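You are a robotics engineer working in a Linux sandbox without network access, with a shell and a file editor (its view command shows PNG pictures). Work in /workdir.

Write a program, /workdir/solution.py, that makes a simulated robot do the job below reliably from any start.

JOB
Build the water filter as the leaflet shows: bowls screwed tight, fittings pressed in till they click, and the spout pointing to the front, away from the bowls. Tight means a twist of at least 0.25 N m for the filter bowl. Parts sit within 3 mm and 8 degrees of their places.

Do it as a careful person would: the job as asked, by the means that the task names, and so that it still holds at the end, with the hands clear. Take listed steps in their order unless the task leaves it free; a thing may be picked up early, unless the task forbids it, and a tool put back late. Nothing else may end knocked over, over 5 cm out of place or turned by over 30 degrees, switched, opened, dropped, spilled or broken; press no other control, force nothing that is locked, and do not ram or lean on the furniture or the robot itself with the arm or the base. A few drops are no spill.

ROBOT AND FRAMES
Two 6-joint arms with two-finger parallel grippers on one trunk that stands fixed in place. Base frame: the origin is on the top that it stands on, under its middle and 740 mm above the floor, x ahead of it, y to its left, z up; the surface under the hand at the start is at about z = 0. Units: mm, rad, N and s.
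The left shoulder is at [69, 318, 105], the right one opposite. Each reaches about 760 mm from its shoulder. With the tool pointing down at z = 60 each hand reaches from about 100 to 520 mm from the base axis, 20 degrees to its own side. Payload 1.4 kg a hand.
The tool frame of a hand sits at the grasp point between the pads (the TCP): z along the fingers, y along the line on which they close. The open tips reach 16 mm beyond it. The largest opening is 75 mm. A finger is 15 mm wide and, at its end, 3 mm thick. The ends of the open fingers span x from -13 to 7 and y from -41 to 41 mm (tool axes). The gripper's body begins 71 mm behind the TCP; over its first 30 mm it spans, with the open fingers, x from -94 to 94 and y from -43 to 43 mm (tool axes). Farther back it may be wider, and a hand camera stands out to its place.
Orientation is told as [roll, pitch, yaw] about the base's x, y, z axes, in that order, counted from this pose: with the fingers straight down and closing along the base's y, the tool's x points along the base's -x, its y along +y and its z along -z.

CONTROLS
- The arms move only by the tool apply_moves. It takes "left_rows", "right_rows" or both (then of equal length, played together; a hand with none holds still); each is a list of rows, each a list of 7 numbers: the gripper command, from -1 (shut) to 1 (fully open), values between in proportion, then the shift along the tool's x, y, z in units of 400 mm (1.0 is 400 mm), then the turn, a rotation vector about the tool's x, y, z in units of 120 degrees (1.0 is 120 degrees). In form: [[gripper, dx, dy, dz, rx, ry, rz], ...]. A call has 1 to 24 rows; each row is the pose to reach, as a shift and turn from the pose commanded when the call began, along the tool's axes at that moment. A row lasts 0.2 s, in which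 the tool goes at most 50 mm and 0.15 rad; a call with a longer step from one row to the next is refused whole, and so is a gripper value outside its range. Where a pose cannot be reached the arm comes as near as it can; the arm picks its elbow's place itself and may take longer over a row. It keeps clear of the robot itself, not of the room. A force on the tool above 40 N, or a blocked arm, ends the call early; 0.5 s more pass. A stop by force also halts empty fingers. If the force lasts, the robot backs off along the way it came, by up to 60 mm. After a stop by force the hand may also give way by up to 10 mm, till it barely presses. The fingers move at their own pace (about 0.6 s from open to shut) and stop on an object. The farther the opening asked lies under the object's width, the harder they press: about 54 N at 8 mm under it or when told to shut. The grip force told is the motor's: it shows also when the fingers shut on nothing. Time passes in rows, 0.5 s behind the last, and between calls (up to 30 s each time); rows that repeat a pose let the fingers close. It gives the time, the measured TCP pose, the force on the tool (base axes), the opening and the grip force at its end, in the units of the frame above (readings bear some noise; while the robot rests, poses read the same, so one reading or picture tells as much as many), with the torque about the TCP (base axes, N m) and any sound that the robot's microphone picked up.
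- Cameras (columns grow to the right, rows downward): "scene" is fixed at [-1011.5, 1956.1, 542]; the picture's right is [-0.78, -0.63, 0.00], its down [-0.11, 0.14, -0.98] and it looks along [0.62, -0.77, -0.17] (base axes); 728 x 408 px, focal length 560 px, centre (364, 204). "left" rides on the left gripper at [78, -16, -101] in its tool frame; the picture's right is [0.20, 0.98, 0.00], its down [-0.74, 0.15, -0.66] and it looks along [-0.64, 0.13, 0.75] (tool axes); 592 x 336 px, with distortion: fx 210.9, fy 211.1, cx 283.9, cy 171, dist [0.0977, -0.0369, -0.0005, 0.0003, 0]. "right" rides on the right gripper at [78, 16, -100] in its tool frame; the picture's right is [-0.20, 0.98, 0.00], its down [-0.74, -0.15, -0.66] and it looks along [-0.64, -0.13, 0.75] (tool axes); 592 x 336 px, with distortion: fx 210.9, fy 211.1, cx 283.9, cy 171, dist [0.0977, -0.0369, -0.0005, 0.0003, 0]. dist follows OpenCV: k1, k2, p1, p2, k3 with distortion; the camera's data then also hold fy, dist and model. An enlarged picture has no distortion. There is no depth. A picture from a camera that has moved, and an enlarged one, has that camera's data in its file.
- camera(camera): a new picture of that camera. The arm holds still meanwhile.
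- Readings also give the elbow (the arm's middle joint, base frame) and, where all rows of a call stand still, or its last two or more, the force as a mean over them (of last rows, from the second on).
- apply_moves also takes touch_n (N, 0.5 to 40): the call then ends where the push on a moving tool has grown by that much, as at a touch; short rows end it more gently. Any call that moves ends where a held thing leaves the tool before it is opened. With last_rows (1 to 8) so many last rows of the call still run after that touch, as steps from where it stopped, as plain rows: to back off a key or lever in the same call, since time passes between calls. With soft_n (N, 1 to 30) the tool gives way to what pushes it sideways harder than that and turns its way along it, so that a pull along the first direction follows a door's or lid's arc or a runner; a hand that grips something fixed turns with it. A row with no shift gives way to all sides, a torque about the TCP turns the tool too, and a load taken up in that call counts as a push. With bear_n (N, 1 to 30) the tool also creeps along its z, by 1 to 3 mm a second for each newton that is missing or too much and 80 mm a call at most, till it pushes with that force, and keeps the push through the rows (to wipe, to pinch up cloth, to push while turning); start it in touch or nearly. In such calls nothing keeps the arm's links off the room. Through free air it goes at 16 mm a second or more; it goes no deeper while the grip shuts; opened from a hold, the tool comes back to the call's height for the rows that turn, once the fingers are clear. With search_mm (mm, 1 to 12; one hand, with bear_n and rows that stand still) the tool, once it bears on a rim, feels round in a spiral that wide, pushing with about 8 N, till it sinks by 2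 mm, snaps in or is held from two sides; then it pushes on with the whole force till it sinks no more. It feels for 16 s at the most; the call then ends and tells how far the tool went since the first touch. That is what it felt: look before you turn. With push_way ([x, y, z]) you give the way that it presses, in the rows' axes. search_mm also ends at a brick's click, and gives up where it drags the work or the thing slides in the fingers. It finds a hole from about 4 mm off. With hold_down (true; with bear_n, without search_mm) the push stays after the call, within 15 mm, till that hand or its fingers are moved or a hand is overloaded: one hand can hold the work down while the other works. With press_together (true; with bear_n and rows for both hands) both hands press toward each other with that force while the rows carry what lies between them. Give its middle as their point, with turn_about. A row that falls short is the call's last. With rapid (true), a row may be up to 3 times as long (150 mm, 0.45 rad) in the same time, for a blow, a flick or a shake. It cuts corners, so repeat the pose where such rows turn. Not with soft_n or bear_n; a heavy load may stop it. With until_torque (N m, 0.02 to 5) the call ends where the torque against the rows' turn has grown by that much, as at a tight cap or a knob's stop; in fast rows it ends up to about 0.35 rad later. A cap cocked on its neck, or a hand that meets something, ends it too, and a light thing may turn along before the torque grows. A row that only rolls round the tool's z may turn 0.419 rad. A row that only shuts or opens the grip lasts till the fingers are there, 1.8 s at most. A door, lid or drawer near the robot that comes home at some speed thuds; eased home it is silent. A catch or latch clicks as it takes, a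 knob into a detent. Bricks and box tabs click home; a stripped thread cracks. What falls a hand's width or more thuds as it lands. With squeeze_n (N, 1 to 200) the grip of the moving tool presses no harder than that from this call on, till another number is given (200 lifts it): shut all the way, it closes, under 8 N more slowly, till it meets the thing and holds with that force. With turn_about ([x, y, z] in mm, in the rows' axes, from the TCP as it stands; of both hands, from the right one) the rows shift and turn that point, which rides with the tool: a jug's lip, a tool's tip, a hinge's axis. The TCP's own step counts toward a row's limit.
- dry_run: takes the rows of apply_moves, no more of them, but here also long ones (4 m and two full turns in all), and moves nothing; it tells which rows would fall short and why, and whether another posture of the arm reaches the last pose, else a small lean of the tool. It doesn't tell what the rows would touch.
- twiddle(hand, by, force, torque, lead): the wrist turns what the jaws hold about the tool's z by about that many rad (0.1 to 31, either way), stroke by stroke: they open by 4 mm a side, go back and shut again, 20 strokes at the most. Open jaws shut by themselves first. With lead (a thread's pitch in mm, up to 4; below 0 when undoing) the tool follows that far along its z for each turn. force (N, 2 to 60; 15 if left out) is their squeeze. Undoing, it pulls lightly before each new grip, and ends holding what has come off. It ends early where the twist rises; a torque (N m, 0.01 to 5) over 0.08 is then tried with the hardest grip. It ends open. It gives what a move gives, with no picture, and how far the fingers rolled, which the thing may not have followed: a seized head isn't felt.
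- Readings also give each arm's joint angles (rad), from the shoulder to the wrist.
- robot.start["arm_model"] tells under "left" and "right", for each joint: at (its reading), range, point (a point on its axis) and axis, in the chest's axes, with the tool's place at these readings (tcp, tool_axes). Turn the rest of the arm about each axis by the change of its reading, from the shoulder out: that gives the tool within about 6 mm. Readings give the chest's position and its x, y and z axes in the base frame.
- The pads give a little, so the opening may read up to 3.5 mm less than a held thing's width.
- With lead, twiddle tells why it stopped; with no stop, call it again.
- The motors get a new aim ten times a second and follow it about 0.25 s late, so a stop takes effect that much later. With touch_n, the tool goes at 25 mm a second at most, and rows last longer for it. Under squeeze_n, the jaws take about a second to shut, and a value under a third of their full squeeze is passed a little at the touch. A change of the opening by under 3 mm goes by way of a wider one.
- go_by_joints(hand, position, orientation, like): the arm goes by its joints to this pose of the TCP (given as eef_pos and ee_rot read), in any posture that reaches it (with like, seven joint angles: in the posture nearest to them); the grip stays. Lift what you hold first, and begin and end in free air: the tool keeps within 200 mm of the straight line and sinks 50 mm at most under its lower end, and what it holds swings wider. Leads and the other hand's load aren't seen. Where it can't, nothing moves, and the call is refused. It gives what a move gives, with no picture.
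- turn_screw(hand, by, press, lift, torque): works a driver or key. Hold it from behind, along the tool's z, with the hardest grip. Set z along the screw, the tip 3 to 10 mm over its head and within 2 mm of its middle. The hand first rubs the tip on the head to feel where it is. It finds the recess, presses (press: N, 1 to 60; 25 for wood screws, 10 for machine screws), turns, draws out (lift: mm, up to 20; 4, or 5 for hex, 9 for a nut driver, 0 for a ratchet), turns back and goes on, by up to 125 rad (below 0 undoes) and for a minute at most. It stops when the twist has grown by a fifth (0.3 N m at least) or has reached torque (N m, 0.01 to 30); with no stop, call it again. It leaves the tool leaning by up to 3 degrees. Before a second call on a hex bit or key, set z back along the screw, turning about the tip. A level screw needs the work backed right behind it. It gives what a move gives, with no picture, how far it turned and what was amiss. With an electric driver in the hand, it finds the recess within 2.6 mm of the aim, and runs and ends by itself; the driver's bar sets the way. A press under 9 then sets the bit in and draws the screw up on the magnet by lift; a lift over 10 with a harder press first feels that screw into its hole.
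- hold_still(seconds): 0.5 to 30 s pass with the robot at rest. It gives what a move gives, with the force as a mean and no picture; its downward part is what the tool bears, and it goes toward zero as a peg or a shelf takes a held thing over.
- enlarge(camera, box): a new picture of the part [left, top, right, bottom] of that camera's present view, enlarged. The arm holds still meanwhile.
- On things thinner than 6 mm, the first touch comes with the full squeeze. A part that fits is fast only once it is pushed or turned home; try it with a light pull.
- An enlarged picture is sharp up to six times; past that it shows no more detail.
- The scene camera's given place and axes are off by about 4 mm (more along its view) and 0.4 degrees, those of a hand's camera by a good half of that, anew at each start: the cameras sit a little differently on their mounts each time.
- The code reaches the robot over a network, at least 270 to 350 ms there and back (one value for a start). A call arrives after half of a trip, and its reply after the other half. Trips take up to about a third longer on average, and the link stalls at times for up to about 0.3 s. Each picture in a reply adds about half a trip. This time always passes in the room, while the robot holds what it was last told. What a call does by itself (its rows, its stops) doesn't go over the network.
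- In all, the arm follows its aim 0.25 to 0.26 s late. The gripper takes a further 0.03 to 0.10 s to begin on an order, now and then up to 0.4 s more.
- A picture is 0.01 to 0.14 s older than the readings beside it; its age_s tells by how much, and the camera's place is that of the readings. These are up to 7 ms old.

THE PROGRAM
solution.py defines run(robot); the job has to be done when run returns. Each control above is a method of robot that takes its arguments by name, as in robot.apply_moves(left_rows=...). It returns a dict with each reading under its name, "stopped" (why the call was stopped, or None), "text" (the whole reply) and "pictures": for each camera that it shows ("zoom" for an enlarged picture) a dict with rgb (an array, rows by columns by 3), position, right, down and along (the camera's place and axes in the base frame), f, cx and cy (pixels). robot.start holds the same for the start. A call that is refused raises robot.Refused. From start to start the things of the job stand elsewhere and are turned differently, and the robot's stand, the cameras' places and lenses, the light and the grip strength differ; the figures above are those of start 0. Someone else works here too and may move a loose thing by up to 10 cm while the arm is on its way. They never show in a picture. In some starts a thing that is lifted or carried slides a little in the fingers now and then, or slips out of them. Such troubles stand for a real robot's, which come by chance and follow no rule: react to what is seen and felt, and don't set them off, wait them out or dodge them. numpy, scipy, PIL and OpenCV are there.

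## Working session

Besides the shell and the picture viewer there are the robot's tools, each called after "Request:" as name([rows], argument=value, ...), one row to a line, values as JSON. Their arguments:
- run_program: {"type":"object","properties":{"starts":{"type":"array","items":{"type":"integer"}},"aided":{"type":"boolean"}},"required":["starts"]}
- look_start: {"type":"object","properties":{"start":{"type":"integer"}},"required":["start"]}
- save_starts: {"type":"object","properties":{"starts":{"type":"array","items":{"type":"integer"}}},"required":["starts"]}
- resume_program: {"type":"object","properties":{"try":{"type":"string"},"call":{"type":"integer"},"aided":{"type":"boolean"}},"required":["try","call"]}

Start 0 reads:
time: 0.0
left_eef_pos: [185.9, 627.6, 98.3]
left_ee_rot: [-0.005, 0.012, 0.019]
left_force: [0.1, 0.4, 0.0]
left_moment: [-0.01, 0.0, 0.0]
left_width: 75.1
left_gripper_force: 0.1
left_joint angles: [-1.091, 0.391, 0.0, 1.464, 1.297, 1.58, -1.07]
left_elbow: [115.9, 407.0, 349.0]
right_eef_pos: [397.3, -295.1, 124.3]
right_ee_rot: [0.012, 0.016, 0.018]
right_force: [-0.1, 0.0, -0.8]
right_moment: [0.02, -0.01, 0.01]
right_width: 75.1
right_gripper_force: 0.0
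right_joint angles: [0.009, 0.445, 0.0, 1.285, 1.428, 1.559, -0.009]
right_elbow: [194.1, -299.1, 342.9]
chest position: [-0.1, 0.1, 105.0]
chest axes: [[1.0, 0.0, 0.0], [0.0, 1.0, 0.0], [0.0, 0.0, 1.0]]
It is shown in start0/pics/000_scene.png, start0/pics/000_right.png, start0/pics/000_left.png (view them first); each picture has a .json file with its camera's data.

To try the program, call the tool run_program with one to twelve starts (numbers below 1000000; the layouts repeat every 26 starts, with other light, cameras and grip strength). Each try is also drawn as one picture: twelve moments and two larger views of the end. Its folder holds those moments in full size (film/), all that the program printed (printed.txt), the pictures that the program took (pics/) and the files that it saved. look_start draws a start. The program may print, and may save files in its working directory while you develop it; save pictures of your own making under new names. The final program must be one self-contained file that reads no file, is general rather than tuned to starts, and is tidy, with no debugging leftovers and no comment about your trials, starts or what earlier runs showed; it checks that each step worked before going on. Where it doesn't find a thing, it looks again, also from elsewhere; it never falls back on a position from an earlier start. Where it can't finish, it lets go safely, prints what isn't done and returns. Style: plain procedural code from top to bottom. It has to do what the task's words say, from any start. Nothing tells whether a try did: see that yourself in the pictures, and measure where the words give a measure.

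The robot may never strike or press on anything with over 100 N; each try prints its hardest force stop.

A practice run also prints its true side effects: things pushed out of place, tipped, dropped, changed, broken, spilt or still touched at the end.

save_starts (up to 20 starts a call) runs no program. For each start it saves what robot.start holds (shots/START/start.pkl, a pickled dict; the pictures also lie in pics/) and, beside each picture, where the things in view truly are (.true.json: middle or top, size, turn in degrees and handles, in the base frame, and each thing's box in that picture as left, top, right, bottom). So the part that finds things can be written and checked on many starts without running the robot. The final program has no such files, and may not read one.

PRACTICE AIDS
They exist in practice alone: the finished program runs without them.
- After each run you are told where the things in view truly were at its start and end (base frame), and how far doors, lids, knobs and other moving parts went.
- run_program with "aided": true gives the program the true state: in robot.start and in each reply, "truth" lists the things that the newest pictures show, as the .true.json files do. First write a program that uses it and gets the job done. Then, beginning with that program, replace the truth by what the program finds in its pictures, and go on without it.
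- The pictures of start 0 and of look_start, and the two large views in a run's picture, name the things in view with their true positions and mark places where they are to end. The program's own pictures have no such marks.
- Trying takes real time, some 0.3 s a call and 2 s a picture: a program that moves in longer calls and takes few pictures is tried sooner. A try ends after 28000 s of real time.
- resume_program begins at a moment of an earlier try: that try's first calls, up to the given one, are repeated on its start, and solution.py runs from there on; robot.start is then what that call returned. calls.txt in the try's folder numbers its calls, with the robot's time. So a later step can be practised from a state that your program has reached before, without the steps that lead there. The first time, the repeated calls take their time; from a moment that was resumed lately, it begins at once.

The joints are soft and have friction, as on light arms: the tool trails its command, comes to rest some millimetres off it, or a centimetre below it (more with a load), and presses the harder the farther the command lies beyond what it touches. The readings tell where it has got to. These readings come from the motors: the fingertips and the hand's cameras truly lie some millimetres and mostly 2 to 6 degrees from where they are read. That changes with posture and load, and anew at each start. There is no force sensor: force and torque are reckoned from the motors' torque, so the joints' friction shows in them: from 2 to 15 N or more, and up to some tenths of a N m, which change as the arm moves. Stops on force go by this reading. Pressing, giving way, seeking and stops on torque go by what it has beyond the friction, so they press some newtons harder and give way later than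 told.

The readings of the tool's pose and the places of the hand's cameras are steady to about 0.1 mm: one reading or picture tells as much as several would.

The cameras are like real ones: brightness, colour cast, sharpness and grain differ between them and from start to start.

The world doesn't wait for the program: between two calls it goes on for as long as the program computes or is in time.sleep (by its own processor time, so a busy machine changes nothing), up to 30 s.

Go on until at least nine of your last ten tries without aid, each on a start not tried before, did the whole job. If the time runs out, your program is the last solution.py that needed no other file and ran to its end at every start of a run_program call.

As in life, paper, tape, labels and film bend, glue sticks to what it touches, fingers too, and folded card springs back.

```bash
cd /workdir; ls -laR . | head -50; cat start0/pics/*.json; nproc; python3 --version
```

```text
.:
total 16
drwxr-xr-x  4 agent agent 4096 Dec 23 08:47 .
drwxr-xr-x 22 root  root  4096 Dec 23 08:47 ..
drwxr-xr-x  2 agent agent 4096 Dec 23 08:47 pics
drwxr-xr-x  3 agent agent 4096 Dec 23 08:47 start0

./pics:
total 8
drwxr-xr-x 2 agent agent 4096 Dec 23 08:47 .
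drwxr-xr-x 4 agent agent 4096 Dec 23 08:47 ..

./start0:
total 12
drwxr-xr-x 3 agent agent 4096 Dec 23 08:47 .
drwxr-xr-x 4 agent agent 4096 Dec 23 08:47 ..
drwxr-xr-x 2 agent agent 4096 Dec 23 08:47 pics

./start0/pics:
total 964
drwxr-xr-x 2 agent agent   4096 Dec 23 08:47 .
drwxr-xr-x 3 agent agent   4096 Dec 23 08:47 ..
-rw-r--r-- 1 agent agent    275 Jan  1  1970 000_left.json
-rw-r--r-- 1 agent agent 235211 Jan  1  1970 000_left.png
-rw-r--r-- 1 agent agent    276 Jan  1  1970 000_right.json
-rw-r--r-- 1 agent agent 292627 Jan  1  1970 000_right.png
-rw-r--r-- 1 agent agent    198 Jan  1  1970 000_scene.json
-rw-r--r-- 1 agent agent 432308 Jan  1  1970 000_scene.png
{"position": [109.0, 610.1, 200.3], "right": [-0.2212, 0.9752, -0.0037], "down": [0.7423, 0.1708, 0.6478], "along": [0.6325, 0.1405, -0.7617], "f": 210.9, "cx": 283.9, "cy": 171.0, "fy": 211.1, "dist": [0.0977, -0.0369, -0.0005, 0.0003, 0], "model": "radial", "age_s": 0.042}{"position": [320.8, -280.9, 225.6], "right": [0.1862, 0.9825, 0.0083], "down": [0.7504, -0.1476, 0.6443], "along": [0.6342, -0.1137, -0.7648], "f": 210.9, "cx": 283.9, "cy": 171.0, "fy": 211.1, "dist": [0.0977, -0.0369, -0.0005, 0.0003, 0], "model": "radial", "age_s": 0.046}{"position": [-1011.5, 1956.1, 542.0], "right": [-0.7776, -0.6288, 0.0], "down": [-0.1094, 0.1353, -0.9848], "along": [0.6192, -0.7657, -0.174], "f": 560.5, "cx": 364.0, "cy": 204.0, "age_s": 0.021}2
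Python 3.13.15
```

View /workdir/start0/pics/000_scene.png

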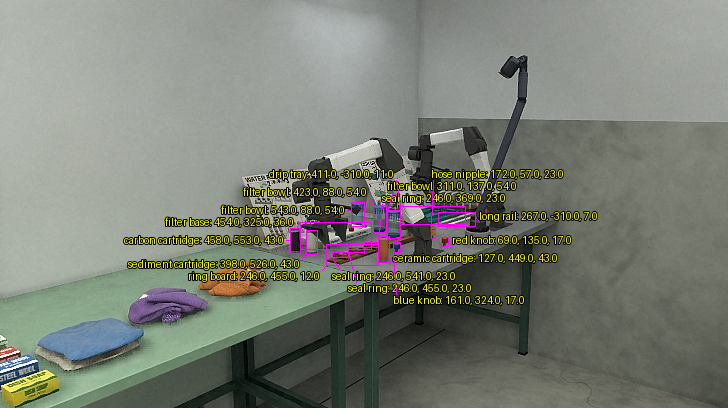

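View /workdir/start0/pics/000_right.png

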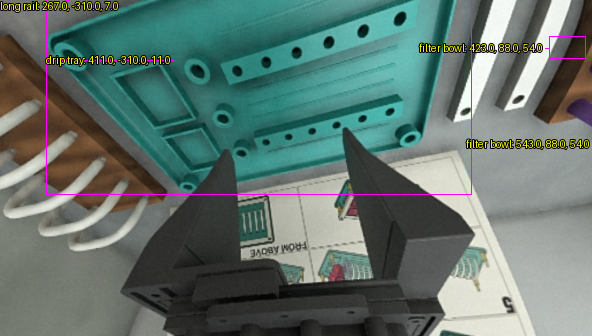

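View /workdir/start0/pics/000_left.png

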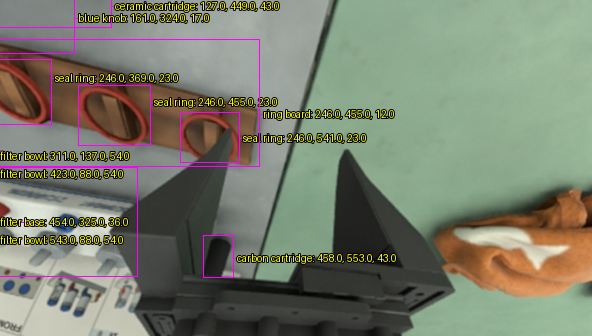

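Request:
save_starts(starts=[0,1,2,3,4,5,6,7,8,9,10,11,12,13,14,15,16,17,18,19])

```text
shots/0: start.pkl, pics/000_scene.true.json, pics/000_right.true.json, pics/000_left.true.json
shots/1: start.pkl, pics/000_scene.true.json, pics/000_right.true.json, pics/000_left.true.json
shots/2: start.pkl, pics/000_scene.true.json, pics/000_right.true.json, pics/000_left.true.json
shots/3: start.pkl, pics/000_scene.true.json, pics/000_right.true.json, pics/000_left.true.json
shots/4: start.pkl, pics/000_scene.true.json, pics/000_right.true.json, pics/000_left.true.json
shots/5: start.pkl, pics/000_scene.true.json, pics/000_right.true.json, pics/000_left.true.json
shots/6: start.pkl, pics/000_scene.true.json, pics/000_right.true.json, pics/000_left.true.json
shots/7: start.pkl, pics/000_scene.true.json, pics/000_right.true.json, pics/000_left.true.json
shots/8: start.pkl, pics/000_scene.true.json, pics/000_right.true.json, pics/000_left.true.json
shots/9: start.pkl, pics/000_scene.true.json, pics/000_right.true.json, pics/000_left.true.json
shots/10: start.pkl, pics/000_scene.true.json, pics/000_right.true.json, pics/000_left.true.json
shots/11: start.pkl, pics/000_scene.true.json, pics/000_right.true.json, pics/000_left.true.json
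shots/12: start.pkl, pics/000_scene.true.json, pics/000_right.true.json, pics/000_left.true.json
shots/13: start.pkl, pics/000_scene.true.json, pics/000_right.true.json, pics/000_left.true.json
shots/14: start.pkl, pics/000_scene.true.json, pics/000_right.true.json, pics/000_left.true.json
shots/15: start.pkl, pics/000_scene.true.json, pics/000_right.true.json, pics/000_left.true.json
shots/16: start.pkl, pics/000_scene.true.json, pics/000_right.true.json, pics/000_left.true.json
shots/17: start.pkl, pics/000_scene.true.json, pics/000_right.true.json, pics/000_left.true.json
shots/18: start.pkl, pics/000_scene.true.json, pics/000_right.true.json, pics/000_left.true.json
start 19: the simulator could not run this start; take another
```

Request:
look_start(start=1)

```text
time: 0.0
left_eef_pos: [396.8, 293.3, 111.9]
left_ee_rot: [-0.012, 0.012, 0.003]
left_force: [-0.2, -0.6, 0.4]
left_moment: [-0.04, -0.04, -0.01]
left_width: 75.0
left_gripper_force: 0.0
left_joint angles: [0.012, 0.436, 0.0, 1.346, 1.37, 1.559, 0.016]
left_elbow: [192.0, 297.7, 344.0]
right_eef_pos: [398.6, -294.7, 120.5]
right_ee_rot: [0.012, 0.017, -0.007]
right_force: [0.2, -0.6, 0.7]
right_moment: [0.03, -0.01, -0.03]
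right_width: 75.0
right_gripper_force: 0.0
right_joint angles: [0.009, 0.452, 0.0, 1.288, 1.419, 1.559, 0.014]
right_elbow: [195.2, -299.0, 341.9]
chest position: [0.1, 0.1, 105.0]
chest axes: [[1.0, 0.0, 0.0], [0.0, 1.0, 0.0], [0.0, 0.0, 1.0]]
pictures: runs/002_start1/pics/000_scene.png, runs/002_start1/pics/000_right.png, runs/002_start1/pics/000_left.png
```

```bash
cd /workdir; ls -R shots/0 runs; cat shots/0/pics/000_scene.true.json | python3 -m json.tool --compact; echo; cat shots/1/pics/000_scene.true.json; python3 -c "
import pickle
d=pickle.load(open('shots/0/start.pkl','rb'))
for k,v in d.items():
    if k=='pictures':
        for c,p in v.items(): print(c,{a:(b.shape if hasattr(b,'shape') and b.size>10 else b) for a,b in p.items()})
    else: print(k,v)
"
```

```text
runs:
002_start1

runs/002_start1:
pics

runs/002_start1/pics:
000_left.json
000_left.png
000_right.json
000_right.png
000_scene.json
000_scene.png

shots/0:
pics
start.pkl

shots/0/pics:
000_left.json
000_left.png
000_left.true.json
000_right.json
000_right.png
000_right.true.json
000_scene.json
000_scene.png
000_scene.true.json
{"time_s":0.0,"things":[{"name":"filter base","centre":[454.0,325.0,36.0],"size":[310.0,120.0,72.0],"yaw":-87.0,"tilt":0,"foot_top_z":[0.0,72.0],"box":[300,222,371,249]},{"name":"seal ring","centre":[246.0,541.0,23.0],"size":[55.0,55.0,5.0],"yaw":90.0,"tilt":0,"foot_top_z":[20.0,25.0],"box":[332,252,348,257]},{"name":"sediment cartridge","centre":[398.0,526.0,43.0],"size":[36.0,36.0,85.0],"yaw":-98.0,"tilt":0,"foot_top_z":[0.0,85.0],"box":[306,230,317,254]},{"name":"seal ring","centre":[246.0,455.0,23.0],"size":[55.0,55.0,5.0],"yaw":90.0,"tilt":0,"foot_top_z":[20.0,25.0],"box":[348,247,364,252]},{"name":"carbon cartridge","centre":[458.0,553.0,43.0],"size":[36.0,36.0,85.0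],"yaw":-100.0,"tilt":0,"foot_top_z":[0.0,85.0],"box":[290,228,300,253]},{"name":"seal ring","centre":[246.0,369.0,23.0],"size":[55.0,55.0,5.0],"yaw":90.0,"tilt":0,"foot_top_z":[20.0,25.0],"box":[363,242,378,247]},{"name":"ceramic cartridge","centre":[127.0,449.0,43.0],"size":[36.0,36.0,85.0],"yaw":128.0,"tilt":0,"foot_top_z":[0.0,85.0],"box":[378,236,389,262]},{"name":"filter bowl","centre":[311.0,137.0,54.0],"size":[55.0,55.0,107.0],"yaw":87.0,"tilt":0,"foot_top_z":[0.0,107.0],"box":[387,210,400,238]},{"name":"filter bowl","centre":[423.0,88.0,54.0],"size":[55.0,55.0,107.0],"yaw":90.0,"tilt":0,"foot_top_z":[0.0,107.0],"box":[373,205,386,232]},{"name":"filter bowl","centre":[543.0,88.0,54.0],"size":[55.0,55.0,107.0],"yaw":116.0,"tilt":0,"foot_top_z":[0.0,107.0],"box":[351,202,364,226]},{"name":"hose nipple","centre":[172.0,57.0,23.0],"size":[21.0,21.0,46.0],"yaw":-89.0,"tilt":0,"foot_top_z":[0.0,46.0],"box":[431,227,435,238]},{"name":"blue knob","centre":[161.0,324.0,17.0],"size":[26.0,26.0,33.0],"yaw":36.0,"tilt":0,"foot_top_z":[0.0,33.0],"box":[393,242,400,252]},{"name":"red knob","centre":[69.0,135.0,17.0],"size":[26.0,26.0,33.0],"yaw":93.0,"tilt":0,"foot_top_z":[0.0,33.0],"box":[441,237,448,246]},{"name":"drip tray","centre":[411.0,-310.0,11.0],"size":[320.0,200.0,21.0],"yaw":-90.0,"tilt":0,"foot_top_z":[0.0,21.0],"box":[400,206,465,224]},{"name":"long rail","centre":[267.0,-310.0,7.0],"size":[308.0,18.0,14.0],"yaw":-90.0,"tilt":0,"foot_top_z":[0.0,14.0],"box":[438,212,475,226]},{"name":"ring board","centre":[246.0,455.0,12.0],"size":[250.0,68.0,23.0],"yaw":-90.0,"tilt":0,"foot_top_z":[0.0,23.0],"box":[326,244,378,265]}]}

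{"time_s": 0.0, "things": [{"name": "filter base", "centre": [450.0, 97.0, 36.0], "size": [310.0, 120.0, 72.0], "yaw": -84.0, "tilt": 0, "foot_top_z": [0.0, 72.0], "box": [332, 210, 466, 277]}, {"name": "seal ring", "centre": [208.0, 310.0, 23.0], "size": [55.0, 55.0, 5.0], "yaw": 96.0, "tilt": 0, "foot_top_z": [20.0, 25.0], "box": [223, 242, 254, 254]}, {"name": "sediment cartridge", "centre": [425.0, 373.0, 43.0], "size": [36.0, 36.0, 85.0], "yaw": 42.0, "tilt": 0, "foot_top_z": [0.0, 85.0], "box": [303, 191, 321, 233]}, {"name": "seal ring", "centre": [218.0, 224.0, 23.0], "size": [55.0, 55.0, 5.0], "yaw": 96.0, "tilt": 0, "foot_top_z": [20.0, 25.0], "box": [253, 252, 285, 265]}, {"name": "carbon cartridge", "centre": [330.0, 285.0, 43.0], "size": [36.0, 36.0, 85.0], "yaw": -50.0, "tilt": 0, "foot_top_z": [0.0, 85.0], "box": [290, 204, 311, 252]}, {"name": "seal ring", "centre": [227.0, 139.0, 23.0], "size": [55.0, 55.0, 5.0], "yaw": 96.0, "tilt": 0, "foot_top_z": [20.0, 25.0], "box": [286, 262, 320, 277]}, {"name": "ceramic cartridge", "centre": [558.0, 303.0, 43.0], "size": [36.0, 36.0, 85.0], "yaw": 84.0, "tilt": 0, "foot_top_z": [0.0, 85.0], "box": [370, 187, 387, 221]}, {"name": "filter bowl", "centre": [306.0, -191.0, 54.0], "size": [55.0, 55.0, 107.0], "yaw": 71.0, "tilt": 0, "foot_top_z": [0.0, 107.0]}, {"name": "filter bowl", "centre": [406.0, -180.0, 54.0], "size": [55.0, 55.0, 107.0], "yaw": 107.0, "tilt": 0, "foot_top_z": [0.0, 107.0], "box": [524, 235, 561, 318]}, {"name": "filter bowl", "centre": [490.0, -134.0, 54.0], "size": [55.0, 55.0, 107.0], "yaw": 76.0, "tilt": 0, "foot_top_z": [0.0, 107.0], "box": [526, 219, 561, 294]}, {"name": "hose nipple", "centre": [184.0, -25.0, 23.0], "size": [21.0, 21.0, 46.0], "yaw": 154.0, "tilt": 0, "foot_top_z": [0.0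, 46.0], "box": [341, 289, 357, 323]}, {"name": "blue knob", "centre": [134.0, -100.0, 17.0], "size": [26.0, 26.0, 33.0], "yaw": 115.0, "tilt": 0, "foot_top_z": [0.0, 33.0], "box": [347, 324, 369, 355]}, {"name": "red knob", "centre": [309.0, 16.0, 17.0], "size": [26.0, 26.0, 33.0], "yaw": 68.0, "tilt": 0, "foot_top_z": [0.0, 33.0], "box": [383, 268, 400, 291]}, {"name": "spout", "centre": [238.0, -130.0, 73.0], "size": [27.0, 72.0, 131.0], "yaw": 0.0, "tilt": 0, "foot_top_z": [7.0, 139.0], "box": [410, 234, 457, 321]}, {"name": "corner post", "centre": [410.0, -260.0, 50.0], "size": [16.0, 16.0, 85.0], "yaw": 90.0, "tilt": 0, "foot_top_z": [7.0, 92.0], "box": [585, 263, 600, 316]}, {"name": "glass peg", "centre": [454.0, -260.0, 60.0], "size": [17.0, 17.0, 106.0], "yaw": 90.0, "tilt": 0, "foot_top_z": [7.0, 113.0], "box": [599, 241, 618, 307]}]}stopped None
text time: 0.0
left_eef_pos: [185.9, 627.6, 98.3]
left_ee_rot: [-0.005, 0.012, 0.019]
left_force: [0.1, 0.4, 0.0]
left_moment: [-0.01, 0.0, 0.0]
left_width: 75.1
left_gripper_force: 0.1
left_joint angles: [-1.091, 0.391, 0.0, 1.464, 1.297, 1.58, -1.07]
left_elbow: [115.9, 407.0, 349.0]
right_eef_pos: [397.3, -295.1, 124.3]
right_ee_rot: [0.012, 0.016, 0.018]
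right_force: [-0.1, 0.0, -0.8]
right_moment: [0.02, -0.01, 0.01]
right_width: 75.1
right_gripper_force: 0.0
right_joint angles: [0.009, 0.445, 0.0, 1.285, 1.428, 1.559, -0.009]
right_elbow: [194.1, -299.1, 342.9]
chest position: [-0.1, 0.1, 105.0]
chest axes: [[1.0, 0.0, 0.0], [0.0, 1.0, 0.0], [0.0, 0.0, 1.0]]
time 0.0
left_eef_pos [185.9, 627.6, 98.3]
left_ee_rot [-0.005, 0.012, 0.019]
left_force [0.1, 0.4, 0.0]
left_moment [-0.01, 0.0, 0.0]
left_width 75.1
left_gripper_force 0.1
left_joint angles [-1.091, 0.391, 0.0, 1.464, 1.297, 1.58, -1.07]
left_elbow [115.9, 407.0, 349.0]
right_eef_pos [397.3, -295.1, 124.3]
right_ee_rot [0.012, 0.016, 0.018]
right_force [-0.1, 0.0, -0.8]
right_moment [0.02, -0.01, 0.01]
right_width 75.1
right_gripper_force 0.0
right_joint angles [0.009, 0.445, 0.0, 1.285, 1.428, 1.559, -0.009]
right_elbow [194.1, -299.1, 342.9]
chest position [-0.1, 0.1, 105.0]
chest axes [[1.0, 0.0, 0.0], [0.0, 1.0, 0.0], [0.0, 0.0, 1.0]]
scene {'position': array([-1011.5,  1956.1,   542. ]), 'right': array([-0.7776, -0.6288,  0.    ]), 'down': array([-0.1094,  0.1353, -0.9848]), 'along': array([ 0.6192, -0.7657, -0.174 ]), 'f': 560.5, 'cx': 364.0, 'cy': 204.0, 'age_s': 0.021, 'rgb': (408, 728, 3)}
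right {'position': array([ 320.8, -280.9,  225.6]), 'right': array([0.1862, 0.9825, 0.0083]), 'down': array([ 0.7504, -0.1476,  0.6443]), 'along': array([ 0.6342, -0.1137, -0.7648]), 'f': 210.9, 'cx': 283.9, 'cy': 171.0, 'fy': 211.1, 'dist': array([ 0.0977, -0.0369, -0.0005,  0.0003,  0.    ]), 'model': 'radial', 'age_s': 0.046, 'rgb': (336, 592, 3)}
left {'position': array([109. , 610.1, 200.3]), 'right': array([-0.2212,  0.9752, -0.0037]), 'down': array([0.7423, 0.1708, 0.6478]), 'along': array([ 0.6325,  0.1405, -0.7617]), 'f': 210.9, 'cx': 283.9, 'cy': 171.0, 'fy': 211.1, 'dist': array([ 0.0977, -0.0369, -0.0005,  0.0003,  0.    ]), 'model': 'radial', 'age_s': 0.042, 'rgb': (336, 592, 3)}
arm_model {'left': {'at': [-1.08996, 0.39026, 0.0, 1.46468, 1.2973, 1.57865, -1.07024], 'range': [[-2.58309, 3.01942], [-1.53589, 2.05949], [0.0, 0.0], [0.03491, 3.05433], [-1.53589, 1.53589], [0.03491, 3.10669], [-2.05949, 2.05949]], 'point': [[60.0, 300.0, -40.9], [69.3, 317.7, 0.0], [69.3, 317.7, 0.0], [115.7, 406.8, 244.2], [232.3, 630.2, 233.1], [250.2, 664.5, 158.7], [231.5, 629.3, 123.8]], 'axis': [[0.0, 0.0, -1.0], [-0.8866, 0.4625, 0.0], [0.0, 0.0, 0.0], [-0.8866, 0.4625, 0.0], [-0.8866, 0.4625, 0.0], [0.4625, 0.8866, -0.0106], [0.0119, 0.0058, 0.9999]], 'slides': [False, False, False, False, False, False, False], 'tcp': [185.9, 627.7, -6.7], 'tool_axes': [[-0.9997, -0.0197, 0.012], [-0.0198, 0.9998, -0.0055], [-0.0119, -0.0058, -0.9999]]}, 'right': {'at': [0.00942, 0.44523, 0.0, 1.28404, 1.42803, 1.5591, -0.00855], 'range': [[-2.58309, 3.01942], [-1.53589, 2.05949], [0.0, 0.0], [0.03491, 3.05433], [-1.53589, 1.53589], [0.03491, 3.10669], [-2.05949, 2.05949]], 'point': [[60.0, -300.0, -40.9], [80.0, -299.8, 0.0], [80.0, -299.8, 0.0], [193.7, -298.7, 238.3], [445.1, -296.3,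 258.8], [483.4, -296.0, 184.2], [443.4, -296.0, 149.6]], 'axis': [[0.0, 0.0, 1.0], [-0.0095, 1.0, 0.0], [0.0, 0.0, 0.0], [-0.0095, 1.0, 0.0], [-0.0095, 1.0, 0.0], [-0.9998, -0.0095, 0.0159], [-0.016, 0.0115, -0.9998]], 'slides': [False, False, False, False, False, False, False], 'tcp': [397.3, -295.2, 19.3], 'tool_axes': [[-0.9997, -0.018, 0.0158], [-0.0178, 0.9998, 0.0118], [-0.016, 0.0115, -0.9998]]}}
```

View /workdir/runs/002_start1/pics/000_scene.png

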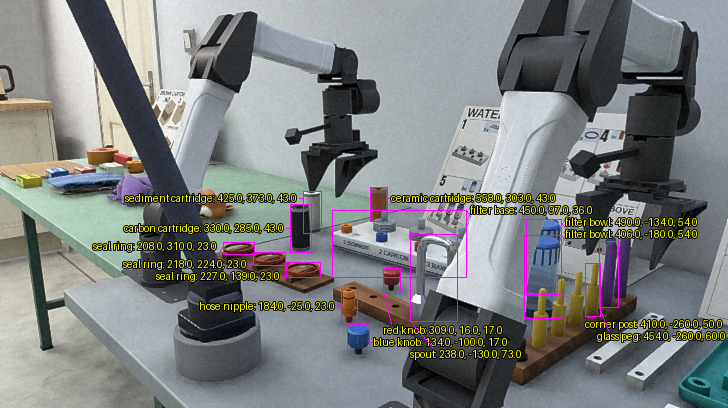

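View /workdir/runs/002_start1/pics/000_left.png

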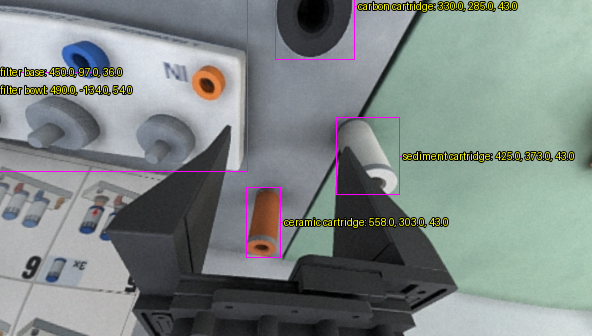

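View /workdir/runs/002_start1/pics/000_right.png

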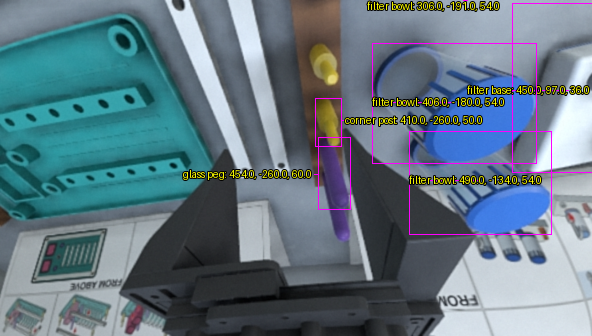

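Request:
save_starts(starts=[19,20,21,22,23,24,25,26,27,45])

```text
start 19: the simulator could not run this start; take another
shots/20: start.pkl, pics/000_scene.true.json, pics/000_right.true.json, pics/000_left.true.json
shots/21: start.pkl, pics/000_scene.true.json, pics/000_right.true.json, pics/000_left.true.json
shots/22: start.pkl, pics/000_scene.true.json, pics/000_right.true.json, pics/000_left.true.json
shots/23: start.pkl, pics/000_scene.true.json, pics/000_right.true.json, pics/000_left.true.json
shots/24: start.pkl, pics/000_scene.true.json, pics/000_right.true.json, pics/000_left.true.json
shots/25: start.pkl, pics/000_scene.true.json, pics/000_right.true.json, pics/000_left.true.json
shots/26: start.pkl, pics/000_scene.true.json, pics/000_right.true.json, pics/000_left.true.json
shots/27: start.pkl, pics/000_scene.true.json, pics/000_right.true.json, pics/000_left.true.json
start 45: the simulator could not run this start; take another
```

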